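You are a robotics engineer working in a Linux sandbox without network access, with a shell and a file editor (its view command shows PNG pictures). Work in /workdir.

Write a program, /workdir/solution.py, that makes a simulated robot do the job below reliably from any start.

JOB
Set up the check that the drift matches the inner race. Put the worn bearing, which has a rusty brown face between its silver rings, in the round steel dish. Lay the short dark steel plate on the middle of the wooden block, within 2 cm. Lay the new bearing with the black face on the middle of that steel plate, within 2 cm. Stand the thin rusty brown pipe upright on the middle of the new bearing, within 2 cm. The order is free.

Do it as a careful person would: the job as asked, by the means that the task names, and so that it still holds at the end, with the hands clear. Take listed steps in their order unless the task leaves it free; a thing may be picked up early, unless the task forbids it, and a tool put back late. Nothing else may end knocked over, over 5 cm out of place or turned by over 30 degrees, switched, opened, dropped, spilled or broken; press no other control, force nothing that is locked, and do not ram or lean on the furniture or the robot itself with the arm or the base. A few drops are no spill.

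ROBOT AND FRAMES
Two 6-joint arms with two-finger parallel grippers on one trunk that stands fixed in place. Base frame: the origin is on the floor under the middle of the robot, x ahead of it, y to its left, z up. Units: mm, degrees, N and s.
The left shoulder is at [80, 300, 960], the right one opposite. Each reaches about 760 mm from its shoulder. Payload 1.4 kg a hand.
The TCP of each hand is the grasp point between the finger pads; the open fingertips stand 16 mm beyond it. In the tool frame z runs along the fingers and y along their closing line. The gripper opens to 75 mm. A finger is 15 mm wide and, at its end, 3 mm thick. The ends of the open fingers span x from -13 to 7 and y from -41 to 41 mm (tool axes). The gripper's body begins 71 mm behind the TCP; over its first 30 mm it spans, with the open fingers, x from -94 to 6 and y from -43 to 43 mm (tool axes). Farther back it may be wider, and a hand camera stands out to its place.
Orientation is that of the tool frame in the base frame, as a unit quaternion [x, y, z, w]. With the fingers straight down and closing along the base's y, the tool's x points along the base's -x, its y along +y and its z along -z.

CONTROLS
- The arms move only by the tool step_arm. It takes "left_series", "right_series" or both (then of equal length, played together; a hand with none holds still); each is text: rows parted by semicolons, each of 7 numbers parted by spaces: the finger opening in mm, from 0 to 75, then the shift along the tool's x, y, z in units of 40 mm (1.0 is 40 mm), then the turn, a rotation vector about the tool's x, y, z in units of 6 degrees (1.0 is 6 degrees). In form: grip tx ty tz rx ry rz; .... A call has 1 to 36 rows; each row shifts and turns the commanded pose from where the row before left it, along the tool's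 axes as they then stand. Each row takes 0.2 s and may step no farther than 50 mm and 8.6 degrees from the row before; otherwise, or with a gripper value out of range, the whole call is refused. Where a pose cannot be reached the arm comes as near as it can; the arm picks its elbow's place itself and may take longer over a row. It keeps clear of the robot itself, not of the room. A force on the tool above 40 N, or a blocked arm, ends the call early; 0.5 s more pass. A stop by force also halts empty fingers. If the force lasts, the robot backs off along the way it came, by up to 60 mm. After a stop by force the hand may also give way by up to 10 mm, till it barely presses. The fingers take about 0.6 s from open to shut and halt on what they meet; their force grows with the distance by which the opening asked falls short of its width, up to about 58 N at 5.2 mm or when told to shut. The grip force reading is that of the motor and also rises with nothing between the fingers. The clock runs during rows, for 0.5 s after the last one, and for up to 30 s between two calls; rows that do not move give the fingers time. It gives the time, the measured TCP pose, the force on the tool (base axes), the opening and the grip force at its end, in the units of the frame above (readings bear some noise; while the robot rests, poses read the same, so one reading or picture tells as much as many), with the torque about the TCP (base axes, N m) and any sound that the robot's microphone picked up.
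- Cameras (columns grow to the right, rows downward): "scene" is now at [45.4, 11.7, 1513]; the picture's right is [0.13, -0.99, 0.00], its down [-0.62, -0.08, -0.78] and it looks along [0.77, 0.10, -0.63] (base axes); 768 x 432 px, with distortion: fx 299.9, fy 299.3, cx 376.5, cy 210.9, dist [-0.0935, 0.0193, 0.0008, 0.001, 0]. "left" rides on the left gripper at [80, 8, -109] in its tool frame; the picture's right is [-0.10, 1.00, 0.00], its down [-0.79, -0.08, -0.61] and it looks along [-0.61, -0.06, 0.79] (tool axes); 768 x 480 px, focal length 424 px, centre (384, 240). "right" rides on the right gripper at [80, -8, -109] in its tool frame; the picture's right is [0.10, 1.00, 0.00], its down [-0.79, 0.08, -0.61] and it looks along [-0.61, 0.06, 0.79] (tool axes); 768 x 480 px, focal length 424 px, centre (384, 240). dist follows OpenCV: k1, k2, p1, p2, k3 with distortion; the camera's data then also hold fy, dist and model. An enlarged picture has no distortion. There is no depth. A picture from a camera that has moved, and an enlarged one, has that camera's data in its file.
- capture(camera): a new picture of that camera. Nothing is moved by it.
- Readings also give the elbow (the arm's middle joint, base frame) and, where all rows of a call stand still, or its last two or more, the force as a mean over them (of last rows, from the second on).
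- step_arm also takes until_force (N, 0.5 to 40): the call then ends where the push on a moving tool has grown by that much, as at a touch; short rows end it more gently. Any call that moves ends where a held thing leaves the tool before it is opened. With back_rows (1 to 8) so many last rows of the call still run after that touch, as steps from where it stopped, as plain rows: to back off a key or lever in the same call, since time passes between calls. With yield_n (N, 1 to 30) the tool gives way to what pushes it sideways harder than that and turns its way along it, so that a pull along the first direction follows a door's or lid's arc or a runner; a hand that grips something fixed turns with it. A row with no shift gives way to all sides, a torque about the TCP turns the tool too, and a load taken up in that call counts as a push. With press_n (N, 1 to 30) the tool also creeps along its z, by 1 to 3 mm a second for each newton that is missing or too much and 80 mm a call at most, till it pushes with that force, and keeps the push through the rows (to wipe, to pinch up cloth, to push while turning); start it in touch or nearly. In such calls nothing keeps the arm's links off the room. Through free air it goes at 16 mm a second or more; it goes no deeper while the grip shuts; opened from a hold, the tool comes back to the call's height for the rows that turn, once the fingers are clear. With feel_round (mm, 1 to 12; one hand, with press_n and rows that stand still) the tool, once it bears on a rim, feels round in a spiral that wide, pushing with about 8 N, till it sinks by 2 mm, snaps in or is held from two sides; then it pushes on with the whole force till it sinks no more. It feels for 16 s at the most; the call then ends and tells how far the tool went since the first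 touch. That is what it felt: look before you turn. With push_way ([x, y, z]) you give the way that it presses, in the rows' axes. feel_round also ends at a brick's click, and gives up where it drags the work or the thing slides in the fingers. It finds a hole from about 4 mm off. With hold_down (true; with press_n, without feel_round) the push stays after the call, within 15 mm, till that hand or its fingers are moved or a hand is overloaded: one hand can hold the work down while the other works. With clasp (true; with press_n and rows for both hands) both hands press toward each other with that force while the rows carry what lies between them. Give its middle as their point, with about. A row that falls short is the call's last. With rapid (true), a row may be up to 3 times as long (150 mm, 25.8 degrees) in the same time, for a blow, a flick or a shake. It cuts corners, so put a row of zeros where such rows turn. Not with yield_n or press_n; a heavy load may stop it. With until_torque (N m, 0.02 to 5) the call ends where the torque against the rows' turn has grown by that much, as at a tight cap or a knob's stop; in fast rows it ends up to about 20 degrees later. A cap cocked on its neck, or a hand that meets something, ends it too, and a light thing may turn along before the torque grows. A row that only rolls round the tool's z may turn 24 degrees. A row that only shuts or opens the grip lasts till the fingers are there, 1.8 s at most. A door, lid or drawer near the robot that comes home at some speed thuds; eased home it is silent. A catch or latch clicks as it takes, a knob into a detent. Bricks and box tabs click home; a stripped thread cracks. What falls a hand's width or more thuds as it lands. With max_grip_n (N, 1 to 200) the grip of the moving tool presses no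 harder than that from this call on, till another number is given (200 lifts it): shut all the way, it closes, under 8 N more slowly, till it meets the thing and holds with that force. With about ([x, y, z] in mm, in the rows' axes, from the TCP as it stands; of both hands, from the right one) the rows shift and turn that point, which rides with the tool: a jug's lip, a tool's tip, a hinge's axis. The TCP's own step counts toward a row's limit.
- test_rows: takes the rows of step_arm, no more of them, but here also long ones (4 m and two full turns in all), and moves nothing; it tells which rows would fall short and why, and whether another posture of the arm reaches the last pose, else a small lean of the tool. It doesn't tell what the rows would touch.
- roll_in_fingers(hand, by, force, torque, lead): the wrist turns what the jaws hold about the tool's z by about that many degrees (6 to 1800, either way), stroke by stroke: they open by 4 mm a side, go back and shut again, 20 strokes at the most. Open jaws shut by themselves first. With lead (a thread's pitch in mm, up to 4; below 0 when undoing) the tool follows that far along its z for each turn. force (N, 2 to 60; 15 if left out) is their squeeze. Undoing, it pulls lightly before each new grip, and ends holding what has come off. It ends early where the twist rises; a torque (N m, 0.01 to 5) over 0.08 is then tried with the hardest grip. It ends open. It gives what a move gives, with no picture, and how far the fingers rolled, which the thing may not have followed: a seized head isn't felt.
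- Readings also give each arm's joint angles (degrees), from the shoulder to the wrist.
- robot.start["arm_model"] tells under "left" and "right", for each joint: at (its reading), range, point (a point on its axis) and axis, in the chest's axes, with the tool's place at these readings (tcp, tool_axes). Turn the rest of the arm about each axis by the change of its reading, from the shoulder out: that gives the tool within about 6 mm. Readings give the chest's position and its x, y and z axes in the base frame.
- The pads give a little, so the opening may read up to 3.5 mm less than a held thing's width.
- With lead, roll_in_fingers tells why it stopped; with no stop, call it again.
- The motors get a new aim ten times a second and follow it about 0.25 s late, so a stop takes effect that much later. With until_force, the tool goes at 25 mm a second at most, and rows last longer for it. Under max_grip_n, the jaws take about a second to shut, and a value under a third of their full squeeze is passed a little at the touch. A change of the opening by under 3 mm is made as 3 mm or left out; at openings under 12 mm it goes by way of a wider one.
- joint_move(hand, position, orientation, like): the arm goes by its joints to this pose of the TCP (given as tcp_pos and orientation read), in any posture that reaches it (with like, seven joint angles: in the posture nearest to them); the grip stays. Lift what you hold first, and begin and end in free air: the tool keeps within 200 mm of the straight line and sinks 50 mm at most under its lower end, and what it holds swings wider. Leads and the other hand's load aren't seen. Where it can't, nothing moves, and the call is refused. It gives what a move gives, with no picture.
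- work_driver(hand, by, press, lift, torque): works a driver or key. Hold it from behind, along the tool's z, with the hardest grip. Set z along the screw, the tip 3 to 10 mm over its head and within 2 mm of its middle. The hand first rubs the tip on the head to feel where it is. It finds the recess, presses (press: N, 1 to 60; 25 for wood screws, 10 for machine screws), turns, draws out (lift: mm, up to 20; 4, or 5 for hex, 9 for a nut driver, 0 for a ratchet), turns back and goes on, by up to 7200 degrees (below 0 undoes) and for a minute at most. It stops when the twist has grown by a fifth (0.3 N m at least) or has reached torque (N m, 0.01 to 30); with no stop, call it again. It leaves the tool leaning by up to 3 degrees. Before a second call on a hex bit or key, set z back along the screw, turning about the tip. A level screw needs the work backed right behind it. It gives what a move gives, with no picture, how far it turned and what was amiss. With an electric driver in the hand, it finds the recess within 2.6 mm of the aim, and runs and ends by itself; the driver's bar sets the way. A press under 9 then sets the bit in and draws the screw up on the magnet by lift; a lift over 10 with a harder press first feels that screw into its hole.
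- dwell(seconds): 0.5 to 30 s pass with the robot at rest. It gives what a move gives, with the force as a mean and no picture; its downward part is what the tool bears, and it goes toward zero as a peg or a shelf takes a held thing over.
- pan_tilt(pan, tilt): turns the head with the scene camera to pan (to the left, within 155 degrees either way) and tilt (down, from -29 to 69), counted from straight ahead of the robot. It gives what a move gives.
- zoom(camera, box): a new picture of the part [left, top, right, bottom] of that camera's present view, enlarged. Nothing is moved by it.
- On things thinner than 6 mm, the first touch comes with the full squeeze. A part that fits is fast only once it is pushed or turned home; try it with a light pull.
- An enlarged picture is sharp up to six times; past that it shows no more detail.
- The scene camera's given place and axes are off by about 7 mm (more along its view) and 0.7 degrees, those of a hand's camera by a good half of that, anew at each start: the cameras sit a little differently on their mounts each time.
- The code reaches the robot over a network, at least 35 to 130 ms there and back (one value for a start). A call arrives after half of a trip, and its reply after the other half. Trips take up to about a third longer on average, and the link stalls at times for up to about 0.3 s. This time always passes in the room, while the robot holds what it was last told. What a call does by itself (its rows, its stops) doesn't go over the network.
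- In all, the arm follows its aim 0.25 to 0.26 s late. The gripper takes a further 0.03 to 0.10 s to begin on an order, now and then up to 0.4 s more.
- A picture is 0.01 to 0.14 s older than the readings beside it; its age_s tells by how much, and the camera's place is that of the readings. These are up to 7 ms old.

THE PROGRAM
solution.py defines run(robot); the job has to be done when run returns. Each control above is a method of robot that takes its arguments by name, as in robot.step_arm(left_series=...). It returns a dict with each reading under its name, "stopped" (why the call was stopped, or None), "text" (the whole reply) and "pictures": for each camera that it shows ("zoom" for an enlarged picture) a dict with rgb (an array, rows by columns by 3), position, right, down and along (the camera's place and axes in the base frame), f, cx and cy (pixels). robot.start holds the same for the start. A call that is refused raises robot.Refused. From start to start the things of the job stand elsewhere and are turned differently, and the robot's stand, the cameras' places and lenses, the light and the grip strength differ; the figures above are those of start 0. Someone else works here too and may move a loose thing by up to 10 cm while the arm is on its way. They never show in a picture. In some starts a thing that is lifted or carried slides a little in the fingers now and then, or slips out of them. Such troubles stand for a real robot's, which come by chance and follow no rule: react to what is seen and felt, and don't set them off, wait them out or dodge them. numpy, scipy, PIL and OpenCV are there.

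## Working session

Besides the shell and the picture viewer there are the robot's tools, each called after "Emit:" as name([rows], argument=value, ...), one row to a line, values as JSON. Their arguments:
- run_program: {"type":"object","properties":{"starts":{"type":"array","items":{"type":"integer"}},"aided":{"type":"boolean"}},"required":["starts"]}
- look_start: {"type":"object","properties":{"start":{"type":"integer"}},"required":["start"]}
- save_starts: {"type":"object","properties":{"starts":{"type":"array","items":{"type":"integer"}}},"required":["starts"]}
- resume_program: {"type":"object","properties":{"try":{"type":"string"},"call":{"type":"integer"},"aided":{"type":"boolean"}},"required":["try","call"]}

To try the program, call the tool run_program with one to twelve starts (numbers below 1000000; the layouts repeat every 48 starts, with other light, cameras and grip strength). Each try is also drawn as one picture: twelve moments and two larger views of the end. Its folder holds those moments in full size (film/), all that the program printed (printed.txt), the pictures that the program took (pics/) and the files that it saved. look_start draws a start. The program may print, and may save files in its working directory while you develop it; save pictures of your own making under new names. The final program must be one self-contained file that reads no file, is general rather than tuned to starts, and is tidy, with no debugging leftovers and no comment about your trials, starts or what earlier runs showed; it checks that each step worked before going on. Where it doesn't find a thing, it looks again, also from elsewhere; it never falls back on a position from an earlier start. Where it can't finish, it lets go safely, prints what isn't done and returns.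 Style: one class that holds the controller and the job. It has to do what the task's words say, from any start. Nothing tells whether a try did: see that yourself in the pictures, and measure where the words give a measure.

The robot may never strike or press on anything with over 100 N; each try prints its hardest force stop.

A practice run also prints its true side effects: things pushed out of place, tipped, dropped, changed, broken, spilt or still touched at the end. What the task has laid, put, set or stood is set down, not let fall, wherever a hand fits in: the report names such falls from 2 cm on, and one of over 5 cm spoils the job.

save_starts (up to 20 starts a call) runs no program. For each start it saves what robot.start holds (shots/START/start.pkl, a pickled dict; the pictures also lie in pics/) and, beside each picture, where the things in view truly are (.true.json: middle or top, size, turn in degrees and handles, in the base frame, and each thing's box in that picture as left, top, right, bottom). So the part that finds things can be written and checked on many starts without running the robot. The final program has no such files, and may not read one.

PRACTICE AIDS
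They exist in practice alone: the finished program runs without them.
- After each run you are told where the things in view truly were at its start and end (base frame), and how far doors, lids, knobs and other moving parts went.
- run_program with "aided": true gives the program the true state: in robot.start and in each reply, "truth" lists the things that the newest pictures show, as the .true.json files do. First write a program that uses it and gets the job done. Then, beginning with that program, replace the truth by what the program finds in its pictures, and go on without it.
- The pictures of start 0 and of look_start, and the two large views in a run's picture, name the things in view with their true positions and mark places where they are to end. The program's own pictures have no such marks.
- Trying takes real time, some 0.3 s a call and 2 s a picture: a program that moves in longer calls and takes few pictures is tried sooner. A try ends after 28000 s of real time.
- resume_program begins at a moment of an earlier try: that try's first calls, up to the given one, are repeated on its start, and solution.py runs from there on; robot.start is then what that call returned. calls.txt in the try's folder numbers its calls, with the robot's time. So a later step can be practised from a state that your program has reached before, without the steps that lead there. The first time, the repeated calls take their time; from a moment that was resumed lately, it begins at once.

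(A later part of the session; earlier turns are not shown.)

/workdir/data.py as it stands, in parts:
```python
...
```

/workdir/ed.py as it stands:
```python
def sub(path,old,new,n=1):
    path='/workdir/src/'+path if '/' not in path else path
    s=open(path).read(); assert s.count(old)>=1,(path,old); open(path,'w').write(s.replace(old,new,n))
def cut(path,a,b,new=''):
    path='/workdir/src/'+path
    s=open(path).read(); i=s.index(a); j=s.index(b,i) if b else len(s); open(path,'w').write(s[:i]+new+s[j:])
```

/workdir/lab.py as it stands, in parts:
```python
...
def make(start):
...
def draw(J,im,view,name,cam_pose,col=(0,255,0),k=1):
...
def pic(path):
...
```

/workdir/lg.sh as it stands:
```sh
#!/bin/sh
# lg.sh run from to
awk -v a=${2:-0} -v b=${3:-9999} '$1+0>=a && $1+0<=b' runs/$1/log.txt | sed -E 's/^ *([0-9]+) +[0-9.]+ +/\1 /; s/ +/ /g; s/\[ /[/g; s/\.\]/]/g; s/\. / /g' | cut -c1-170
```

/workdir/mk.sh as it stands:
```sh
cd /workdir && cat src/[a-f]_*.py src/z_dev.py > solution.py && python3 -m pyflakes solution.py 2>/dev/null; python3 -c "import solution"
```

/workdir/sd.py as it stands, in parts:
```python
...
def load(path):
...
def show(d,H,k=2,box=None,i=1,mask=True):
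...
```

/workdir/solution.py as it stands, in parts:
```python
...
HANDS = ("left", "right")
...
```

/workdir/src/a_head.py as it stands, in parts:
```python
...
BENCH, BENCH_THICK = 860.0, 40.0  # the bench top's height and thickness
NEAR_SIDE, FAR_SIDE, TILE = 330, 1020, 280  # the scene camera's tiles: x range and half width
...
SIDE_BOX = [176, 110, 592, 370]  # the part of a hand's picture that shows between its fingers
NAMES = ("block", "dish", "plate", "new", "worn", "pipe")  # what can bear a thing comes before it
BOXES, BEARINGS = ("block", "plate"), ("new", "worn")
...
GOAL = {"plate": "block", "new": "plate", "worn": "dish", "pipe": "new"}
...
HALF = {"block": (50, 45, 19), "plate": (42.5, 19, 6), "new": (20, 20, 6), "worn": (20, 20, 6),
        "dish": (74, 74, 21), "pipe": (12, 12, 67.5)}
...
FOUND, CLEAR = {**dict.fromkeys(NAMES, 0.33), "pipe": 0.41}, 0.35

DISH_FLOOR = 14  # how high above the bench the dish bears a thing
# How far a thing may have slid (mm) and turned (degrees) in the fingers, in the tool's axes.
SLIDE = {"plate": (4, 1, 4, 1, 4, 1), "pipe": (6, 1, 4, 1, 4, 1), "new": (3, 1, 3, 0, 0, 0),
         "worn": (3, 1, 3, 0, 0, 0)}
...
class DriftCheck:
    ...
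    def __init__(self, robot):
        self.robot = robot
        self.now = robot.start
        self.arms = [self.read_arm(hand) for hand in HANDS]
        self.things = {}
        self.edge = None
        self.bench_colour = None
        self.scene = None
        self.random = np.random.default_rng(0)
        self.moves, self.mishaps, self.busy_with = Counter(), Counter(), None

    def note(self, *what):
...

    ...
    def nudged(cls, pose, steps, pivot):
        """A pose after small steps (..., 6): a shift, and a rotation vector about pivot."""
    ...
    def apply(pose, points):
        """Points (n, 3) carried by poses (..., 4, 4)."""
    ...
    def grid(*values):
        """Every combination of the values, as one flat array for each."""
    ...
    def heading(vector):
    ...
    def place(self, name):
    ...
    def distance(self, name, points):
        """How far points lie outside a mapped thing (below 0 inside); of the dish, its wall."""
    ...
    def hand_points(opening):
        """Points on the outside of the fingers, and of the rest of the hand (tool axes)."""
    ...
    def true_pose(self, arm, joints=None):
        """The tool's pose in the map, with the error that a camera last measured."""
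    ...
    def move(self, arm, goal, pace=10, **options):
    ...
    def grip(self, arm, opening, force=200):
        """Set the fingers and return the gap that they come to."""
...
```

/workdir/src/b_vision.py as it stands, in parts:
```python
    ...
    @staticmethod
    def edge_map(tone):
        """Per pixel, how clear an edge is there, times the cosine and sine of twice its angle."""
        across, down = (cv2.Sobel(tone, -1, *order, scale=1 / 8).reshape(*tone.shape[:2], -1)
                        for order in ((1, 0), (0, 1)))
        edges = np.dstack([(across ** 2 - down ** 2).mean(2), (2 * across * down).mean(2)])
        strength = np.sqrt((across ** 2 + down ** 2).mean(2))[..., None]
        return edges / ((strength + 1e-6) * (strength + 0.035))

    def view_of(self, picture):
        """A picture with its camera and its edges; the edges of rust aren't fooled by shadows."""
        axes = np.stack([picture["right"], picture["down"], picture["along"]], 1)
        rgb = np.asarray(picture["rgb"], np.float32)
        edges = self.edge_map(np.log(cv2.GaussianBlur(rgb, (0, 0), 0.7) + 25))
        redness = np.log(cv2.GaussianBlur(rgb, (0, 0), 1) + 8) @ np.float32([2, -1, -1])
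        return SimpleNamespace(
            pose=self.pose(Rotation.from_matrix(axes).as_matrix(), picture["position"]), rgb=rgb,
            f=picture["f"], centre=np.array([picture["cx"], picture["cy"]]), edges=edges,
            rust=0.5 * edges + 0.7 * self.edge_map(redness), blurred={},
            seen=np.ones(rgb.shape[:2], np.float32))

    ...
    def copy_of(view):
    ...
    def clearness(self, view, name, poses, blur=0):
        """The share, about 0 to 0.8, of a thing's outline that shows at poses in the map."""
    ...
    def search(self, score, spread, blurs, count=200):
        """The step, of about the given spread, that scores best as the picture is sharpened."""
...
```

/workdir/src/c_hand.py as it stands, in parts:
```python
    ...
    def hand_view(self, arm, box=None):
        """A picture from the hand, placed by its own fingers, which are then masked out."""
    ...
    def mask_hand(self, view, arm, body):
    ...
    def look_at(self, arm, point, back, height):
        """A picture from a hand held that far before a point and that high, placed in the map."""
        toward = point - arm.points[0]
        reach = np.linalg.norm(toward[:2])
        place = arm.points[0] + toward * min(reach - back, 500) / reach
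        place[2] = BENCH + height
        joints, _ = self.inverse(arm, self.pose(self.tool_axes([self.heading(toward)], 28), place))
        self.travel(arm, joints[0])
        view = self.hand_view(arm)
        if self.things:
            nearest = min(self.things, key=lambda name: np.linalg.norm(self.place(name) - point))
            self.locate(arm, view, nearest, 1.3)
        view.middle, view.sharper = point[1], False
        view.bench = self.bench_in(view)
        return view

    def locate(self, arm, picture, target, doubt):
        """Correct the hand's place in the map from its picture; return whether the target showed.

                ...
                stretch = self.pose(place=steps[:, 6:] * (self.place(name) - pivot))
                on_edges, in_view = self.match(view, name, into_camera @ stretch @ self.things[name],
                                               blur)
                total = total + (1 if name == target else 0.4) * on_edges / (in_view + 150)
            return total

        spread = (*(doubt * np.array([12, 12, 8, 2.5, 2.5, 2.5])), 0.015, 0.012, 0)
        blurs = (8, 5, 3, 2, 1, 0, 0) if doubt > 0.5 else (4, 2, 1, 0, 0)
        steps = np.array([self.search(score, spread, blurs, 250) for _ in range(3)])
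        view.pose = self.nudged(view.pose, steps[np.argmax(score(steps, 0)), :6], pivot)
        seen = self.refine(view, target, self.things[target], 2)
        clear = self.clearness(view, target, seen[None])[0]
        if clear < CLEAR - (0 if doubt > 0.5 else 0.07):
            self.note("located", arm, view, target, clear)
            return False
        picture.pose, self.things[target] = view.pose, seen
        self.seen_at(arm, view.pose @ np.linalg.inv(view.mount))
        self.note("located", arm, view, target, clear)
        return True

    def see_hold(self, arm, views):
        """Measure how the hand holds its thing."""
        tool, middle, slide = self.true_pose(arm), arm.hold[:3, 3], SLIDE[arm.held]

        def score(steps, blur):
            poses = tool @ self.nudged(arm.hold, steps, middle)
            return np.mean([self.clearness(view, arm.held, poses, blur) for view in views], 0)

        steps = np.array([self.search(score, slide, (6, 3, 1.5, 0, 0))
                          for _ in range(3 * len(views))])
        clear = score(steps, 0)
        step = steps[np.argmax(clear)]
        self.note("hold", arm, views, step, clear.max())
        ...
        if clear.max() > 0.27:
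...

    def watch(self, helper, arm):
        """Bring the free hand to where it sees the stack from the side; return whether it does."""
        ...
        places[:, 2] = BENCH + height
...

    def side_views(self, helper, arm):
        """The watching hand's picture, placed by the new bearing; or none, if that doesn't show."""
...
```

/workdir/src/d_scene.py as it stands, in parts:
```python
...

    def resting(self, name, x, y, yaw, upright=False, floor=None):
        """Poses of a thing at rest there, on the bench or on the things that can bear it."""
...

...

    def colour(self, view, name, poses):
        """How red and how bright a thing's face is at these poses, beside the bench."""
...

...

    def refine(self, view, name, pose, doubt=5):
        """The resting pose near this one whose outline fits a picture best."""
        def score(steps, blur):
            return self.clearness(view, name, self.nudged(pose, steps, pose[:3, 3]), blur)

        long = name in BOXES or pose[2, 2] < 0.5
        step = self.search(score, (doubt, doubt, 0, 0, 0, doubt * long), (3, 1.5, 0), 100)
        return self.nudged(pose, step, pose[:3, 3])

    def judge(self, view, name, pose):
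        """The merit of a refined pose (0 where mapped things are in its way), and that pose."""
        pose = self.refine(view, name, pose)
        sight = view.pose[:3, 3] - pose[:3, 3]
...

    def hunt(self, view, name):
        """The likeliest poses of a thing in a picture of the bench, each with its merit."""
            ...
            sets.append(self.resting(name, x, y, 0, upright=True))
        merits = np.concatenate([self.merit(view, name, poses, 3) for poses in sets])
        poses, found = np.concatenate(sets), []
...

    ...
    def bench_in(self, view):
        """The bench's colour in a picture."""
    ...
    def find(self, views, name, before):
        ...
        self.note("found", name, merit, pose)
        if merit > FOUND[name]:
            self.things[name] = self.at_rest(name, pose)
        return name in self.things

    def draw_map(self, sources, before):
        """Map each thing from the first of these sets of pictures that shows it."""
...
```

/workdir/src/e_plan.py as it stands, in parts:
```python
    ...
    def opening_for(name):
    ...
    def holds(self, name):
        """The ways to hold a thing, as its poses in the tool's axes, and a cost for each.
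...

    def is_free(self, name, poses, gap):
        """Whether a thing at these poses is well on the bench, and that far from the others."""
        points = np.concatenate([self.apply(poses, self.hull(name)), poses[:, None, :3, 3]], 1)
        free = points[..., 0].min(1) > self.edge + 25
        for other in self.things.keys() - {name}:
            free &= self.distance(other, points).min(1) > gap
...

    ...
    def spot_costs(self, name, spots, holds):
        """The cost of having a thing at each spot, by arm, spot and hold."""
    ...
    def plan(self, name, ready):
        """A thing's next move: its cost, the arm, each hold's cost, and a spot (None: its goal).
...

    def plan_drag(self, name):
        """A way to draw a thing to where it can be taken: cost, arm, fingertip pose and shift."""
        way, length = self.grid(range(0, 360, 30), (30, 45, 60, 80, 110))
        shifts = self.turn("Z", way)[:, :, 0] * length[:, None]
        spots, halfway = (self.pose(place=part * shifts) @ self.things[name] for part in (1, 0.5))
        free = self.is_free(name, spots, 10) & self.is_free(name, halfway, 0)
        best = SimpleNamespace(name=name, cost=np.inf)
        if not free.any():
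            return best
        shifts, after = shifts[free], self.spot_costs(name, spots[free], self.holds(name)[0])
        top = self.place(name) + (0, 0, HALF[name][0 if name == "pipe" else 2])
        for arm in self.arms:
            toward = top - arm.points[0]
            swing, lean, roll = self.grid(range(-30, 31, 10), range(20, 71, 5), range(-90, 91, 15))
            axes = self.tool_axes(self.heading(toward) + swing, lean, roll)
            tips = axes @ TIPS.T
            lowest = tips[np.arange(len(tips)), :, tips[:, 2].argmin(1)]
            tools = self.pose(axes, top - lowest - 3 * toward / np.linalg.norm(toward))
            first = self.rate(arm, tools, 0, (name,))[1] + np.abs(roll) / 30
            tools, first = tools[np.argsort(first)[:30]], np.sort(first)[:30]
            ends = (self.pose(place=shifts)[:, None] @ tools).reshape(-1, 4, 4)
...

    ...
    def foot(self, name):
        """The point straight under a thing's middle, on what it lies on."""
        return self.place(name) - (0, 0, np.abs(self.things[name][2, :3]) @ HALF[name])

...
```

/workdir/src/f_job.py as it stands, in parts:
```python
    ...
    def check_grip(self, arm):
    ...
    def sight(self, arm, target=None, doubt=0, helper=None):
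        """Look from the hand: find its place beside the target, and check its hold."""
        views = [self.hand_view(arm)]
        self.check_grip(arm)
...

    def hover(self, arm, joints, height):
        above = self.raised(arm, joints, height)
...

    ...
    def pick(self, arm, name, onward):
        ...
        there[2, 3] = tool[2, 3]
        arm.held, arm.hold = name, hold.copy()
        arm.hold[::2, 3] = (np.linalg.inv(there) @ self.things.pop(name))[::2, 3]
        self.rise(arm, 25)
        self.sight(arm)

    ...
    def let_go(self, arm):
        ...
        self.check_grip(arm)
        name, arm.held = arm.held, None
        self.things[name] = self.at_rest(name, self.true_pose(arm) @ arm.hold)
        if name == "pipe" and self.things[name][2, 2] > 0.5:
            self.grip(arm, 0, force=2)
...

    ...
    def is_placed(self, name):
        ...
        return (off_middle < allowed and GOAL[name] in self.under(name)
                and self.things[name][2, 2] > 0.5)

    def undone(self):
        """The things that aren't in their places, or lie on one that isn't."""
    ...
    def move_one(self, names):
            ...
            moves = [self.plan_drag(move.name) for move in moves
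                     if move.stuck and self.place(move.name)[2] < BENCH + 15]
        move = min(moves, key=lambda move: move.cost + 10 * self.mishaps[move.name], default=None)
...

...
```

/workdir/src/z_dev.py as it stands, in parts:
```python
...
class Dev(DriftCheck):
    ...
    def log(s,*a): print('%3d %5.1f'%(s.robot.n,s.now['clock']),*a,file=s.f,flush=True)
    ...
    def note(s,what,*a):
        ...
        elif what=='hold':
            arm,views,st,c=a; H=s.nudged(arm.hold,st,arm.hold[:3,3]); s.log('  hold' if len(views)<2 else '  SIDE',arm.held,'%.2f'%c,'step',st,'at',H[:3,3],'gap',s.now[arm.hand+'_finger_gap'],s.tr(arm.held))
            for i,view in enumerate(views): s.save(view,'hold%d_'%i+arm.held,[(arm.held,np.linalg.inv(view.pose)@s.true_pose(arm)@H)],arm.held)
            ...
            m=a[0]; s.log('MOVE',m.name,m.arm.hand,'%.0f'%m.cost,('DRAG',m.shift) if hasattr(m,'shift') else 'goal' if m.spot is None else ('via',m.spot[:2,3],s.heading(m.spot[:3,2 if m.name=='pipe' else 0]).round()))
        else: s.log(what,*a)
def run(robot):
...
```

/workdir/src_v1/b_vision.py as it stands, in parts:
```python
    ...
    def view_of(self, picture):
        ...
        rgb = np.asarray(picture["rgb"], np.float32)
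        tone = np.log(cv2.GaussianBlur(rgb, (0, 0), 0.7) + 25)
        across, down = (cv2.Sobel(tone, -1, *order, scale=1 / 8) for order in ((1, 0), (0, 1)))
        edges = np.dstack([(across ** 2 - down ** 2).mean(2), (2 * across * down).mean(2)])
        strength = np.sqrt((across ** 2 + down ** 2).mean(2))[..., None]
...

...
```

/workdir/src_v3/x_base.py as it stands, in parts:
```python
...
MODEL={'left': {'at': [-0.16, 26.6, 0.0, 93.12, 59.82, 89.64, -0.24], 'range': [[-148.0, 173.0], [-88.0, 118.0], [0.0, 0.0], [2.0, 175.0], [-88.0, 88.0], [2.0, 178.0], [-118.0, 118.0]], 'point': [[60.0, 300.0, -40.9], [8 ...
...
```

```bash
cd /workdir && cp -r src src_v4 && cat > /tmp/e1.py <<'EOF'
import sys; sys.path.insert(0,'/workdir')
from ed import *
# --- side view
sub('b_vision.py','''    def edge_map(tone):
        """Per pixel, how clear an edge is there, times the cosine and sine of twice its angle."""''','''    def edge_map(tone, faint=0.035):
        """Per pixel, how clear an edge is there, times the cosine and sine of twice its angle.

        An edge as weak as faint counts half."""''')
sub('b_vision.py','(strength + 0.035))','(strength + faint))')
sub('b_vision.py','''        edges = self.edge_map(np.log(cv2.GaussianBlur(rgb, (0, 0), 0.7) + 25))
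''','''        tone = np.log(cv2.GaussianBlur(rgb, (0, 0), 0.7) + 25)
        edges = self.edge_map(tone)
''')
sub('b_vision.py','''            f=picture["f"], centre=np.array([picture["cx"], picture["cy"]]), edges=edges,
            rust=0.5 * edges + 0.7 * self.edge_map(redness), blurred={},''','''            f=picture["f"], centre=np.array([picture["cx"], picture["cy"]]), tone=tone, edges=edges,
            rust=0.5 * edges + 0.7 * self.edge_map(redness), blurred={},''')
cut('c_hand.py','    def see_hold(','    def watch(','''    def hold_score(self, arm, views, pivot):
        """A function that tells how clearly pictures show a held thing after steps about pivot."""
        def score(steps, blur):
            poses = tool @ self.nudged(arm.hold, steps, pivot)
            return np.mean([self.clearness(view, arm.held, poses, blur) for view in views], 0)

        tool = self.true_pose(arm)
        return score

    def see_hold(self, arm, view):
        """Measure how the hand holds its thing. A small change may be noise, and counts in part."""
        middle, slide = arm.hold[:3, 3], SLIDE[arm.held]
        score = self.hold_score(arm, [view], middle)
        step, clear = self.best_search(score, slide, (6, 3, 1.5, 0, 0))
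        step *= np.clip(np.linalg.norm(step / np.maximum(slide, 2)) / 2, 0.5, 1)
        self.note("hold", arm, [view], step, clear, middle)
        if clear > 0.27:
            arm.hold = self.nudged(arm.hold, step, middle)

    def see_lean(self, arm, views):
        """Measure how the upright pipe is held, from its own hand and from the side.

        Above the fingers only a sliver of it shows, so every lean about its foot is tried."""
        foot = arm.hold[:3, 3] - HALF["pipe"][2] * arm.hold[:3, 2]
        score = self.hold_score(arm, views, foot)
        lean, shift = self.grid(np.arange(-12, 12.1, 0.3), np.arange(-2.5, 2.6, 0.5))
        steps = np.c_[np.outer(shift, np.cross((0, 1, 0), arm.hold[:3, 2])), np.outer(lean, (0, 1, 0))]
        steps += self.best_search(score, SLIDE["pipe"], (6, 3, 1.5, 0, 0))[0]
        step = steps[np.argmax(score(steps, 0))]
        fine, clear = self.best_search(lambda more, blur: score(step + more, blur),
                                       (1, 0.5, 1, 0.5, 0.3, 0.5), (0, 0))
        self.note("hold", arm, views, step + fine, clear, foot)
        if clear > 0.27:
            arm.hold = self.nudged(arm.hold, step + fine, foot)

''')
cut('c_hand.py','    def side_views(',None,'''    def side_view(self, helper, arm):
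        """The watching hand's picture, placed by the new bearing; or None, if that doesn't show.

        Only its strong edges count for the pipe, which is nearly as dark as the fingers on it."""
        view, bearing = self.hand_view(helper, SIDE_BOX), self.things["new"]
        masked = self.copy_of(view)
        self.mask_hand(masked, arm, self.hand_points(0)[1])
        if not self.locate(helper, masked, "new", 0.3):
            return None
        view.pose = self.pose(place=(bearing - self.things["new"])[:3, 3]) @ masked.pose
        view.rust, self.things["new"] = 3 * self.edge_map(view.tone, 0.4), bearing
        return view
''')
sub('c_hand.py','''        steps = np.array([self.search(score, spread, blurs, 250) for _ in range(3)])
        view.pose = self.nudged(view.pose, steps[np.argmax(score(steps, 0)), :6], pivot)
''','''        view.pose = self.nudged(view.pose, self.best_search(score, spread, blurs, 250)[0][:6], pivot)
''')
open('/workdir/src/b_vision.py','a').write('''
    def best_search(self, score, spread, blurs, count=200):
        """The best step of three searches, and its score."""
        steps = np.array([self.search(score, spread, blurs, count) for _ in range(3)])
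        scores = score(steps, 0)
        return steps[np.argmax(scores)], scores.max()
''')
cut('f_job.py','        views = [self.hand_view(arm)]','    def hover(','''        view = self.hand_view(arm)
        self.check_grip(arm)
        if target and not self.locate(arm, view, target, doubt):
            raise RuntimeError(f"the {target} isn't seen where it was")
        if helper and (side := self.side_view(helper, arm)):
            self.see_lean(arm, [view, side])
        elif arm.held:
            self.see_hold(arm, view)

''')
sub('z_dev.py','arm,views,st,c=a; H=s.nudged(arm.hold,st,arm.hold[:3,3])','arm,views,st,c,pv=a; H=s.nudged(arm.hold,st,pv)')
# --- tumbled things
cut('d_scene.py','    def resting(','    def colour(','''    def floor(self, name, x, y):
        """The height at which a thing is borne there: by the bench, or by a mapped thing."""
        floor = np.full(x.shape, BENCH)
        for other in NAMES[:NAMES.index(name)]:
            if other in self.things and {name, other} != set(BEARINGS):
                level = self.place(other)[2]
                points = np.stack([x, y, np.full(x.shape, level)], -1)
                if other == "dish":
                    over = np.linalg.norm(points - self.place(other), axis=-1) < 70
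                else:
                    over = self.distance(other, points) < 0
                top = BENCH + DISH_FLOOR if other == "dish" else level + HALF[other][2]
                floor = np.where(over, np.maximum(floor, top), floor)
        return floor

    def resting(self, name, x, y, yaw, upright=False, floor=None):
        """Poses of a thing that lies flat there; the pipe may stand upright instead."""
        x, y, yaw = np.broadcast_arrays(x, y, yaw)
        floor = self.floor(name, x, y) if floor is None else np.full(x.shape, floor)
        lying = name == "pipe" and not upright
        tilt, height = (89, HALF[name][0] + 1) if lying else (0, HALF[name][2])
        return self.pose(self.turn("ZY", yaw, tilt), np.stack([x, y, floor + height], -1))

    def tumbled(self, name, x, y, axes):
        """Those poses there, with these axes, in which a thing stands on edge or leans on another."""
        hull = self.hull(name) @ axes.T
        low = hull[np.argmin(hull[:, 2])]
        poses = self.pose(axes, np.stack([x, y, self.floor(name, x + low[0], y + low[1]) - low[2]], -1))
        if abs(axes[2, 2]) < 0.01:
            return poses
        gap = np.full(x.shape, np.inf)
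        for other in self.things:
            gap = np.minimum(gap, self.distance(other, poses[:, None, :3, 3] + hull).min(1))
        return poses[(gap > -4) & (gap < 10)]

    @staticmethod
    def is_tumbled(name, pose):
        """Whether a thing at this pose neither lies flat nor stands upright."""
        return pose[2, 2] < 0.995 and (name != "pipe" or abs(pose[2, 2]) > 0.05)

    def at_rest(self, name, pose):
        """The resting pose that a thing comes to from about this one."""
        upright = name != "pipe" or abs(pose[2, 2]) > 0.7
        return self.resting(name, *pose[:2, 3], self.heading(pose[:3, 0 if upright else 2]), upright)

''')
cut('d_scene.py','    def refine(','    def judge(','''    def refine(self, view, name, pose, doubt=5):
        """The pose near this one, and on the same ground, whose outline fits a picture best."""
        def score(steps, blur):
            return self.clearness(view, name, self.nudged(pose, steps, foot), blur)

        points = self.apply(pose, self.hull(name))
        foot = points[points[:, 2] < points[:, 2].min() + 3].mean(0)
        tilt, turn = self.is_tumbled(name, pose), name in BOXES or pose[2, 2] < 0.995
        spread = doubt * np.array([1, 1, 0, tilt, tilt, turn])
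        return self.nudged(pose, self.search(score, spread, (3, 1.5, 0), 100 + 100 * tilt), foot)

''')
cut('d_scene.py','    def hunt(','        merits = np.concatenate','''    def hunt(self, view, name, tumbled=False):
        """The likeliest poses of a thing in a picture of the bench, each with its merit."""
        step = 4 if name in BEARINGS else 7
        x, y = self.grid(self.edge + np.arange(8, 310, step),
                         view.middle + np.arange(-TILE + 20, TILE - 20, step))
        if tumbled:
            sets = [self.tumbled(name, x, y, self.turn("ZYX", yaw, *tilt))
                    for yaw in range(0, 360, 12) for tilt in TUMBLES[name]]
        else:
            yaws = {"block": range(0, 180, 15), "plate": range(0, 180, 12), "pipe": range(0, 180, 9)}
            sets = [self.resting(name, x, y, yaw) for yaw in yaws.get(name, (0,))]
            sets += [self.resting(name, x, y, 0, upright=True)] if name == "pipe" else []
        sets = [poses for poses in sets if len(poses)]
        if not sets:
            return []
''')
sub('d_scene.py','''        if merit > FOUND[name]:
            self.things[name] = self.at_rest(name, pose)
        return name in self.things
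''','''        pose, least = self.at_rest(name, pose), FOUND[name]
        if name in GOAL and self.moves[name] and merit < (0.55 if name in self.fallen else least):
            for clear, tumbled in [pair for view in views for pair in self.hunt(view, name, True)]:
                self.note("tumbled", name, clear, tumbled[:3, 3], tumbled[:3, 2])
                if clear - 0.1 > max(merit, least):
                    merit, pose = clear - 0.1, tumbled
        if merit > least:
            self.things[name] = pose
        return name in self.things
''')
sub('a_head.py','''DISH_FLOOR = 14''','''# How a fallen thing may lean, or stand on edge: its turns about its own y and x axes.
TUMBLES = {"plate": [(tilt, 0) for tilt in (15, 30, 45, 90)] + [(0, tilt) for tilt in (20, 40, 65, 90)],
           "pipe": [(tilt, 0) for tilt in (60, 70, 80, 100, 110, 120)],
           **dict.fromkeys(BEARINGS, [(tilt, 0) for tilt in (20, 40, 65, 90, 115)])}

DISH_FLOOR = 14''')
sub('a_head.py','''        self.moves, self.mishaps, self.busy_with = Counter(), Counter(), None
''','''        self.moves, self.mishaps, self.fallen, self.busy_with = Counter(), Counter(), set(), None
''')
sub('f_job.py','''                name, arm.held = arm.held, None
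                self.grip(arm, self.opening_for(name))
            if np''','''                self.fallen.add(arm.held)
                self.grip(arm, self.opening_for(arm.held))
                arm.held = None
            if np''')
sub('f_job.py','''        arm.held, arm.hold = name, hold.copy()
''','''        arm.held, arm.hold = name, hold.copy()
        self.fallen.discard(name)
''')
sub('f_job.py','''                and self.things[name][2, 2] > 0.5)

    def undone''','''                and self.things[name][2, 2] > 0.995)

    def undone''')
sub('f_job.py','''move.stuck and self.place(move.name)[2] < BENCH + 15]''','''move.stuck and self.foot(move.name)[2] < BENCH + 5]''')
cut('e_plan.py','    def plan_drag(','        for arm in self.arms:\n            toward = top','''    def plan_drag(self, name):
        """A way to draw a thing to where it can be taken: cost, arm, fingertip pose and shift.

        A tumbled thing is drawn by its upper edge, the way that lays it flat."""
        way, length = self.grid(range(0, 360, 30), (30, 45, 60, 80, 110))
        ways, pose = self.turn("Z", way)[:, :, 0], self.things[name]
        flat, shifts = self.at_rest(name, pose), ways * length[:, None]
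        flat[2, 3] = self.resting(name, 0, 0, 0, floor=BENCH)[2, 3]
        spots, halfway = (self.pose(place=part * shifts) @ flat for part in (1, 0.5))
        free = self.is_free(name, spots, 10) & self.is_free(name, halfway, 0)
        if self.is_tumbled(name, pose):
            downhill = ways @ pose[:3, 2] / np.hypot(*pose[:2, 2]) * np.sign(pose[2, 2])
            free &= (np.abs(downhill) if abs(pose[2, 2]) < 0.25 else downhill) > 0.8
        best = SimpleNamespace(name=name, cost=np.inf)
        if not free.any():
            return best
        shifts, after = shifts[free], self.spot_costs(name, spots[free], self.holds(name)[0])
        points = self.apply(pose, self.hull(name))
        top = points[points[:, 2] > points[:, 2].max() - 3].mean(0)
''')
sub('e_plan.py','''        return self.place(name) - (0, 0, np.abs(self.things[name][2, :3]) @ HALF[name])''','''        return np.r_[self.place(name)[:2], self.apply(self.things[name], self.hull(name))[:, 2].min()]''')
sub('z_dev.py',"        else: s.log(what,*a)","        elif what=='tumbled':\n            if a[1]>.35: s.log('  tumbled',a[0],'%.2f'%a[1],a[2],a[3]*57)\n        else: s.log(what,*a)")
EOF
python3 /tmp/e1.py && sh mk.sh; ./lg.sh 027_start124 | tail -22; ls runs/027_start124/pics | tail -12; grep -n "hull" src/*.py | wc -l
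```

```text
91 located pipe 0.59 tw [-0.4 -1.2 0.9] sh [-15.2 -9.3 8.9] q [-7 6 70 76 92 2]
93 located new 0.71 tw [-0.3 1.6 0.2] sh [-4.9 -5.1 11.6] q [29 29 39 85 90 0]
96 survey edge 475.0 block 0.66 [617 -184 879] dish 0.54 [588 116 881] plate 0.40 [541 -267 866] new 0.72 [573 -74 866] worn 0.59 [585 115 880] pipe 0.54 [512 -280 885]
96 MOVE pipe right 15 ('via', array([570., -350]), np.float64(180.0))
98 located pipe 0.56 tw [1.3 1.9 -0.4] sh [-0.2 -0.8 14 ] q [3 15 96 40 90 -2]
101 located pipe 0.52 tw [1.2 2.2 -1 ] sh [-2.4 -0.6 14.7] q [2 19 103 21 87 -3]
105 closing err [1.2 -1.1 1.5] [0.2 -0.4 -0.1] F [-4.7, 0.5, 0.5] q [1 24 103 21 87 -2]
109 hold pipe 0.49 step [-11.9 -0.5 8 0.2 0.1 0.3] at [-12.8 -0.5 15.1] gap 23.5 TRUE [523 -279 911] y-63 t94.0
111 hover err [1.9 0.1 18.4] [-0.2 -2 -0 ] F [-5.3, 0.0, -2.5] q [-7 32 90 24 85 -5]
112 touch asked 31 gone 6.2 above 22.1 thing [575.8 -349.9 885.6] z [-57.3 -0.2] Fz 5.8
113 touch asked 12 gone 0.8 above 21.3 thing [577.6 -349.4 884.8] z [-57.3 -0.3] Fz 8.9
114 released thing [579.1 -344.4 882.7] z [-57.3 -0.7 -0.5] F [-8.3, 1.1, 7.9]
121 survey edge 475.0 block 0.66 [617 -183 879] dish 0.53 [588 116 881] plate 0.33 MISSING new 0.72 [573 -74 866] worn 0.60 [585 115 880] pipe 0.59 [575 -358 873]
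123 located dish 0.51 tw [-2.3 -5.4 0.2] sh [-21.7 -5.9 29.3] q [-12 12 57 87 92 -2]
125 located new 0.67 tw [-1.7 -4.6 -1.5] sh [-17.2 -12.3 8.4] q [25 30 42 86 86 -3]
128 located pipe 0.59 tw [-0.7 0.3 0.2] sh [-6.5 -12.8 12.5] q [-10 0 81 69 89 1]
130 located new 0.70 tw [-0.9 0.4 0.1] sh [-8.8 -8.8 9.8] q [31 23 50 79 91 1]
133 survey edge 475.0 block 0.66 [617 -183 879] dish 0.53 [588 116 881] plate 0.23 MISSING new 0.72 [573 -75 866] worn 0.60 [585 115 880] pipe 0.61 [575 -358 873]
133 PRINT Not done: the plate isn't seen in its place on the block.
133 PRINT Not done: the new isn't seen in its place on the plate.
133 PRINT Not done: the pipe isn't seen in its place on the new.
133 end real 313
151_left.json
151_left.png
153_left.json
153_left.png
156_right.json
156_right.png
159_right.json
159_right.png
161_zoom.json
161_zoom.png
163_zoom.json
163_zoom.png
12
```

```bash
cd /workdir && ls runs/027_start124/pics | grep zoom.png | tr '\n' ' '; ./lg.sh 027_start124 60 92; cat > t5.py <<'EOF'
from lab import *
import sys
st=pickle.load(open('shots/28/start.pkl','rb')); J=make(st)
J.note=lambda w,*a: print(w,a[0],'%.2f'%a[1],*( (a[2],a[3]*57) if w=='tumbled' else (a[2][:3,3],)))
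d='runs/027_start124/pics/'
views=[]
for n,y in zip(sys.argv[1:3],(-200,240)):
    v=J.view_of(pic(d+n+'_zoom')); v.middle=y; v.sharper=False; views.append(v)
J.edge=475.; J.bench_colour=np.mean([J.bench_in(v) for v in views],0)
for v in views: v.bench=J.bench_colour
for n in GOAL: J.moves[n]=1
J.fallen={'plate'}
t=time.time(); J.draw_map([views],{}); print(time.time()-t)
v=views[0]; im=cv2.resize(v.rgb.astype(np.uint8),None,fx=2,fy=2,interpolation=cv2.INTER_CUBIC)
for n,P in J.things.items(): draw(J,im,v,n,np.linalg.inv(v.pose)@P,k=2)
cv2.imwrite('v/s.png',im[:,:,::-1])
t=time.time(); m=J.plan('plate',True); print(m.cost,m.stuck); m=J.plan_drag('plate'); print(vars(m).get('shift'),m.cost,m.arm.hand,m.tool,time.time()-t)
EOF
```

```text
008_zoom.png 009_zoom.png 010_zoom.png 011_zoom.png 012_zoom.png 014_zoom.png 046_zoom.png 047_zoom.png 048_zoom.png 049_zoom.png 064_zoom.png 066_zoom.png 102_zoom.png 103_zoom.png 104_zoom.png 105_zoom.png 119_zoom.png 120_zoom.png 145_zoom.png 146_zoom.png 147_zoom.png 148_zoom.png 161_zoom.png 163_zoom.png 63 touch asked 7 gone 1.9 above 1.8 thing [635.2 -53.4 876.2] z [38 13.7] Fz 0.6
64 touch asked 5 gone 1.1 above 0.7 thing [634.7 -53.3 875 ] z [37.9 13.8] Fz 2.7
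64 closing err [-0.5 -0.9 -2.3] [-0.1 0.2 0 ] F [-10.5, -4.7, 2.7] q [24 60 47 28 94 3]
68 hold worn 0.68 step [-1.3 0.8 -0.1 0 0 -0 ] at [0.6 0.8 14 ] gap 38.8 TRUE [649 -43 896] y-134 t2.0
70 located dish 0.38 tw [-0 3.9 -0.6] sh [-9.5 -7 -0.4] q [38 40 70 12 89 -2]
70 hold worn 0.60 step [-1.3 -0.1 0.9 -0 -0 -0 ] at [-0 0.4 14.9] gap 38.8 TRUE [553 81 955] y-113 t12.0
73 hover err [0 2.1 14.6] [1.1 -0.9 0.2] F [2.3, 2.2, 0.2] q [38 61 45 19 88 -1]
74 touch asked 22 gone 14.2 above 4.4 thing [588.2 118.4 882.2] z [-3.8 -3.6] Fz 0.2
75 touch asked 7 gone -1.0 above 5.4 thing [589.3 120.8 883.3] z [-4.3 -4 ] Fz 2.4
76 released thing [589.3 120.8 879.4] z [-4 -3.8 57 ] F [-6.2, -5.5, -0.2]
84 survey edge 475.0 block 0.66 [617 -184 879] dish 0.54 [588 116 881] plate 0.29 MISSING new 0.72 [573 -74 866] worn 0.59 [585 115 880] pipe 0.53 [521 -285 873]
86 located dish 0.49 tw [-1.6 -3.6 -4.4] sh [-18.7 -17.9 4 ] q [-12 12 56 87 92 -2]
88 located new 0.65 tw [-1.1 -3.8 -1.8] sh [-12.6 -8.5 10.6] q [16 24 43 88 89 -7]
91 located pipe 0.59 tw [-0.4 -1.2 0.9] sh [-15.2 -9.3 8.9] q [-7 6 70 76 92 2]
```

```bash
cd /workdir && python3 t5.py 145 146;  python3 t5.py 102 103
```

```text
found block 0.61 [ 616.7 -183.4  879. ]
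found dish 0.44 [589.  115.3 881. ]
found plate 0.27 [ 525.7 -195.   866. ]
tumbled plate 0.68 [ 526.3 -188.2  879. ] [ 32.6 -46.7   1.6]
tumbled plate 0.38 [ 544.9 -350.   878.8] [  5.4 -56.2   7.7]
tumbled plate 0.36 [ 584.  -349.1  878.6] [  5.2 -55.7  10.8]
tumbled plate 0.35 [ 565.4 -349.9  878.7] [  3.5 -55.9  10.4]
tumbled plate 0.02 [ 564.  -155.7  932.9] [41.3  2.  39.2]
tumbled plate 0.06 [709.9 403.2 879. ] [-57.    1.1  -0.2]
tumbled plate 0.15 [687.1 392.4 878.9] [56.8  1.6  4.5]
tumbled plate -0.09 [720.  405.6 878.1] [-54.3  -2.  -17.1]
tumbled plate 0.25 [671.4 111.4 877.5] [39.4 -1.5 41.2]
tumbled plate 0.20 [622.3 122.9 891.6] [38.2 12.6 40.4]
found new 0.68 [573.1 -74.4 866. ]
found worn 0.56 [585.1 114.6 880. ]
found pipe 0.53 [ 576.8 -358.2  873. ]
11.564253091812134
inf True
found block 0.62 [ 617.  -183.5  879. ]
found dish 0.44 [588.8 115.3 881. ]
found plate 0.27 [ 513.6 -305.6  866. ]
tumbled plate 0.68 [ 526.3 -188.1  879. ] [ 32.5 -46.8   1.6]
tumbled plate 0.43 [ 526.4 -270.1  879.5] [  5.9 -49.7  27.2]
tumbled plate 0.36 [ 521.4 -276.8  878.8] [  5.4 -56.2   7.7]
tumbled plate 0.41 [ 530.7 -270.8  879. ] [  4.8 -49.9  27.1]
tumbled plate 0.40 [ 497.7 -280.5  878.4] [ 10.5 -55.3   9. ]
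tumbled plate 0.28 [686.2 392.9 879. ] [56.9  2.4  2.2]
tumbled plate 0.09 [711.3 404.9 878.3] [54.6 15.3  5.4]
tumbled plate -0.07 [503.3  96.9 879.2] [46.9 10.6 30.5]
tumbled plate 0.19 [608.   94.1 892.9] [56.7 -5.7  2. ]
tumbled plate 0.19 [519.5  90.8 898.9] [ 5.6 25.8 50.5]
found new 0.68 [573.1 -74.4 866. ]
found worn 0.56 [585.1 114.6 880. ]
found pipe 0.52 [ 521.8 -285.2  873. ]
11.623291969299316
inf TrueTraceback (most recent call last):
  File "/workdir/t5.py", line 17, in <module>
    t=time.time(); m=J.plan('plate',True); print(m.cost,m.stuck); m=J.plan_drag('plate'); print(vars(m).get('shift'),m.cost,m.arm.hand,m.tool,time.time()-t)
                                                                                                                            ^^^^^
AttributeError: 'types.SimpleNamespace' object has no attribute 'arm'
Traceback (most recent call last):
  File "/workdir/t5.py", line 17, in <module>
    t=time.time(); m=J.plan('plate',True); print(m.cost,m.stuck); m=J.plan_drag('plate'); print(vars(m).get('shift'),m.cost,m.arm.hand,m.tool,time.time()-t)
                                                                                                                            ^^^^^
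AttributeError: 'types.SimpleNamespace' object has no attribute 'arm'
```

View /workdir/v/s.png

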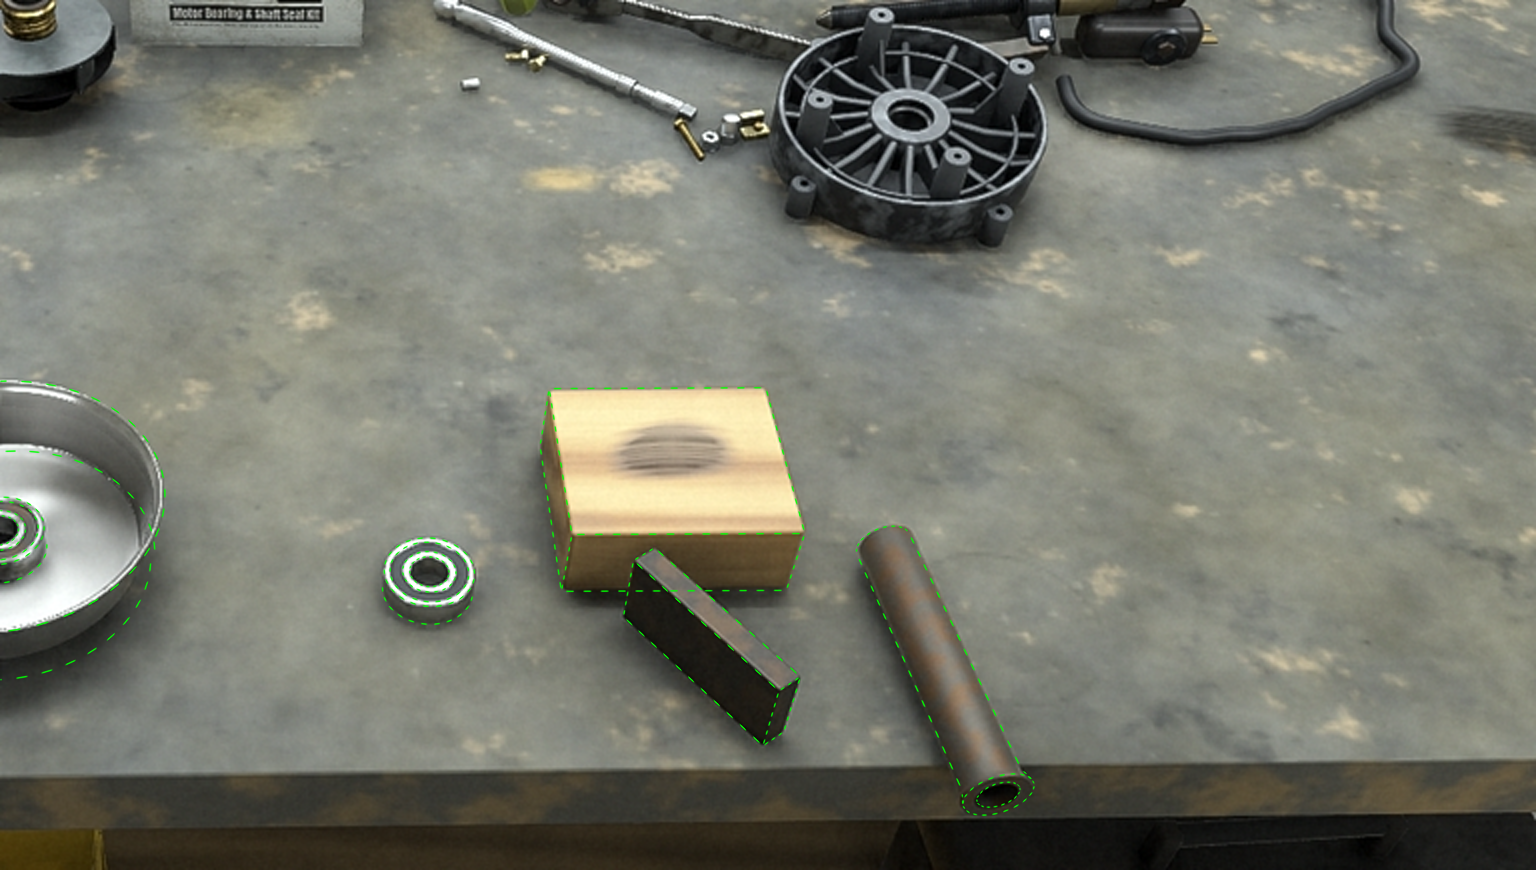

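```bash
cd /workdir && cut -c1-260 src/x_base.py | tail -13; sed -n 76,80p runs/027_start124/calls.txt | cut -c1-150; cat > /tmp/e2.py <<'EOF'
import sys; sys.path.insert(0,'/workdir')
from ed import *
sub('e_plan.py','''    def is_free(self, name, poses, gap):
        """Whether a thing at these poses is well on the bench, and that far from the others."""''','''    def is_free(self, name, poses, gap, rim=25):
        """Whether a thing at these poses is gap from the others, and rim from the bench's edge."""''')
sub('e_plan.py','> self.edge + 25\n','> self.edge + rim\n')
sub('e_plan.py','''        free = self.is_free(name, spots, 10) & self.is_free(name, halfway, 0)
        if self.is_tumbled(name, pose):
            downhill = ways @ pose[:3, 2] / np.hypot(*pose[:2, 2]) * np.sign(pose[2, 2])
            free &= (np.abs(downhill) if abs(pose[2, 2]) < 0.25 else downhill) > 0.8
''','''        if self.is_tumbled(name, pose):
            downhill = ways @ pose[:3, 2] / np.hypot(*pose[:2, 2]) * np.sign(pose[2, 2])
            free = (np.abs(downhill) if abs(pose[2, 2]) < 0.25 else downhill) > 0.8
            free &= self.is_free(name, spots, 0, 28 - HALF[name][0])
        else:
            free = self.is_free(name, spots, 10) & self.is_free(name, halfway, 0)
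''')
sub('e_plan.py','''        shifts, after = shifts[free], self.spot_costs(name, spots[free], self.holds(name)[0])
''','''        shifts, after = shifts[free], self.spot_costs(name, spots[free], self.holds(name)[0])
        after = np.minimum(after, 100) if self.is_tumbled(name, pose) else after
''')
sub('e_plan.py','range(0, 360, 30), (30, 45, 60, 80, 110))','range(0, 360, 20), (25, 45, 60, 80, 110))')
EOF
python3 /tmp/e2.py;  python3 t5.py 102 103 | tail -5
```

```text
MODEL={'left': {'at': [-0.16, 26.6, 0.0, 93.12, 59.82, 89.64, -0.24], 'range': [[-148.0, 173.0], [-88.0, 118.0], [0.0, 0.0], [2.0, 175.0], [-88.0, 88.0], [2.0, 178.0], [-118.0, 118.0]], 'point': [[60.0, 300.0, -40.9], [80.0, 300.0, 0.0], [80.0, 300.0, 0.0], [1
class X(DriftCheck):
    def __init__(s,robot,hand='right'):
        s.robot=robot; s.now=dict(robot.start); s.now['arm_model']=MODEL
        s.view_of=lambda p: SimpleNamespace(pose=np.eye(4)); s.now['pictures']={'left':0,'right':0}
        s.arm=s.read_arm(hand); s.arm.opening=0.
    def look(s,tag):
        r=s.robot.zoom(camera="scene", box=[300,60,540,240]); h=s.arm.hand
        T={a['name']:a for a in r.get('truth') or [] if 'centre' in a}
        p=T.get('steel drift pipe',{}); b=T.get('new bearing',{})
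        print(tag,np.array(s.now[h+'_tcp_pos']),s.joints(s.arm),'gap',s.now[h+'_finger_gap'],'F',s.now[h+'_contact_force'],'pipe',p.get('centre'),p.get('tilt'),'new',b.get('centre'))
    def wrist(s,deg):
        s.move(s.arm,s.joints(s.arm)+np.array([0,0,0,deg,0,0.]),3)
76 152.2 s step_arm
77 154.4 s step_arm
78 156.1 s step_arm
79 163.9 s step_arm
80 165.3 s step_arm
inf True
[-19.2  16.1   0. ] 3.565549250781287 left [[  -0.4    0.7    0.6  518.5]
 [   0.4    0.7   -0.6 -176.5]
 [  -0.8    0.    -0.6  913.8]
 [   0.     0.     0.     1. ]] 3.2728993892669678
```

```bash
cd /workdir && cat > rs.sh <<'EOF'
#!/bin/sh
# rs.sh "python lines run on J before J.run()" : build a resume version
cd /workdir && (cat src/[a-f]_*.py; sed -e '/^def run(robot):/,$d' src/z_dev.py; grep '^MODEL' src/x_base.py; cat <<EOT
def run(robot):
    import builtins
    st=dict(robot.start); st['arm_model']=MODEL
    st['pictures']={h:robot.capture(camera=h)['pictures'][h] for h in HANDS}
    class R:
        start=st; Refused=robot.Refused
        def __getattr__(s,k): return getattr(robot,k)
    J=Dev(R())
    global print
    print=lambda *a,**k: builtins.print(*a,**k) if k else (builtins.print(*a),J.log('PRINT',*a))
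    $1
    try: J.run()
    except Exception: J.log(traceback.format_exc()); builtins.print(traceback.format_exc()[-600:])
EOT
) > solution.py && python3 -c "import solution"
EOF
sh rs.sh "J.fallen={'plate'}; J.moves['plate']=1"; tail -8 solution.py
```

```text
        start=st; Refused=robot.Refused
        def __getattr__(s,k): return getattr(robot,k)
    J=Dev(R())
    global print
    print=lambda *a,**k: builtins.print(*a,**k) if k else (builtins.print(*a),J.log('PRINT',*a))
    J.fallen={'plate'}; J.moves['plate']=1
    try: J.run()
    except Exception: J.log(traceback.format_exc()); builtins.print(traceback.format_exc()[-600:])
```

Emit:
resume_program(try="027_start124", call=79, aided=true)

```text
start 124: the program ran to its end; ended at 493 s after 196 calls; force stops 0; side effects: none; picture: runs/028_start124/film.png
truly, at the start (base frame, mm): worn bearing middle [648.0, -43.0, 866.0], turned -133.0 degrees; dish top [596.0, 124.0, 874.0], turned 72.0 degrees; short press plate middle [512.0, -169.0, 866.0], turned -90.0 degrees; hardwood block top [620.0, -176.0, 898.0], turned -90.0 degrees; new bearing middle [578.0, -67.0, 866.0], turned 42.0 degrees; steel drift pipe middle [524.0, -276.0, 872.0], turned -85.0 degrees; hardwood block middle [620.0, -176.0, 879.0], turned -90.0 degrees; steel parts dish middle [596.0, 124.0, 881.0], turned 72.0 degrees; new bearing inner race middle [578.0, -67.0, 866.0], turned to 0.0 degrees (shut 0.0, open 360.0); worn bearing inner race middle [648.0, -43.0, 866.0], turned to 0.0 degrees (shut 0.0, open 360.0); long nut driver middle [748.0, 387.0, 871.0], turned -90.0 degrees
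truly, at the end (base frame, mm): worn bearing middle [593.0, 121.0, 880.0], turned -115.0 degrees; dish top [596.0, 124.0, 874.0], turned 72.0 degrees; short press plate middle [620.0, -177.0, 904.0], turned -160.0 degrees; hardwood block top [620.0, -176.0, 898.0], turned -90.0 degrees; new bearing middle [625.0, -176.0, 916.0], turned 31.0 degrees; steel drift pipe middle [621.0, -177.0, 990.0], turned 29.0 degrees; long nut driver middle [748.0, 387.0, 871.0], turned -90.0 degrees; new bearing inner race middle [625.0, -176.0, 916.0], turned to 2.3 degrees (shut 0.0, open 360.0); hardwood block middle [620.0, -176.0, 879.0], turned -90.0 degrees
truly, parts that move: new bearing inner race turns from 0 (shut) to 360 (open) degrees: 0 at the start, -0.9 to 2.3 on the way, 2.3 at the end; worn bearing inner race turns from 0 (shut) to 360 (open) degrees: 0 at the start, 0 to 0 on the way, 0 at the end
```

```bash
cd /workdir && ./lg.sh 028_start124 | grep -E "survey|MOVE|PRINT|tumbled|closing|stands|hold plate" | head -50; cat runs/028_start124/printed.txt | head
```

```text
6 tumbled plate 0.68 [526.3 -188.2 879 ] [32.5 -46.8 2 ]
6 tumbled plate 0.43 [526.1 -270.1 879.5] [5.9 -49.8 27.2]
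6 tumbled plate 0.37 [521.5 -276.8 878.8] [6.3 -56.1 7.9]
6 tumbled plate 0.41 [530.4 -270.7 879.1] [4.8 -50 27 ]
6 tumbled plate 0.40 [496 -280.4 878.6] [9.6 -55.8 6.9]
8 survey edge 474.0 block 0.60 [617 -183 879] dish 0.42 [589 116 881] plate 0.28 [526 -188 879] new 0.68 [573 -74 866] worn 0.54 [585 115 880] pipe 0.53 [522 -285 873]
14 MOVE plate right 4 ('DRAG', array([-19.2, 16.1, 0 ]))
26 closing err [-1.5 0.5 1.2] [0.1 0.2 0 ] F [-6.3, -1.6, -0.9] q [15 43 59 59 91 2]
27 closing err [-37.2 27.1 -31.8] [-0.3 1.7 0.2] F [6.2, 1.8, 0.1] q [20 39 74 50 92 6]
33 survey edge 474.0 block 0.69 [617 -183 879] dish 0.54 [589 116 881] plate 0.67 [518 -178 866] new 0.72 [573 -74 866] worn 0.60 [585 115 880] pipe 0.53 [521 -285 873]
33 MOVE plate right 2 goal
46 closing err [-1.8 1.2 -1.6] [-0.2 0.7 0.2] F [-5.9, -1.3, 4.1] q [14 31 93 26 79 -18]
50 hold plate 0.68 step [0 0 -0.2 0 -0.2 0.2] at [1 0 14] gap 37.7 TRUE [515 -169 899] y-145 t177.0
52 hold plate 0.70 step [-0.4 -0.2 -0.6 0.1 -1.1 0.4] at [0.6 -0.2 13.3] gap 37.7 TRUE [562 -188 968] y-160 t179.0
56 hold plate 0.63 step [0.2 0.1 0.1 0.1 0.4 -0.3] at [0.8 -0.1 13.4] gap 37.7 TRUE [623 -177 918] y-161 t179.0
67 survey edge 474.0 block 0.73 [617 -184 879] dish 0.54 [588 116 881] plate 0.73 [618 -184 904] new 0.72 [573 -74 866] worn 0.58 [585 115 880] pipe 0.53 [521 -285 873]
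67 MOVE new right 3 goal
81 closing err [1.3 -0.1 -1.1] [-0.2 0.5 0.1] F [-2.4, -1.5, 7.1] q [25 48 66 31 93 4]
101 survey edge 474.0 block 0.72 [617 -184 879] dish 0.55 [588 116 881] plate 0.76 [618 -184 904] new 0.64 [622 -184 916] worn 0.58 [585 115 880] pipe 0.53 [521 -285 873]
101 MOVE pipe right 20 ('via', array([519., -250]), np.float64(-90.0))
117 closing err [-0 -0.2 1 ] [0.3 0.6 -0 ] F [-3.0, -1.3, 10.5] q [3 43 68 54 90 -2]
133 survey edge 474.0 block 0.72 [617 -183 879] dish 0.55 [588 116 881] plate 0.76 [618 -184 904] new 0.65 [622 -184 916] worn 0.59 [585 115 880] pipe 0.53 [530 -254 873]
133 MOVE pipe right 11 goal
148 closing err [0.6 -0.5 2.4] [2.8 1 -0.7] F [-3.5, -1.7, 12.2] q [-5 50 68 61 58 84]
173 stands foot [-1.9 0.8 0.1] tilt [-2.5 0.2] mid [-4.8 1 ] q [10 31 84 10 82 -6] TRUE mid [-3.7 1.4] t 1
183 stands foot [-0.6 0.3 0.7] tilt [-0.7 -0.5] mid [-1.4 -0.3] q [10 33 79 16 82 -5] TRUE mid [0.9 -0.4] t 4
194 survey edge 474.0 block 0.71 [617 -183 879] dish 0.55 [588 116 881] plate 0.78 [618 -184 904] new 0.42 [622 -184 916] worn 0.59 [585 115 880] pipe 0.62 [622 -184 990]
```

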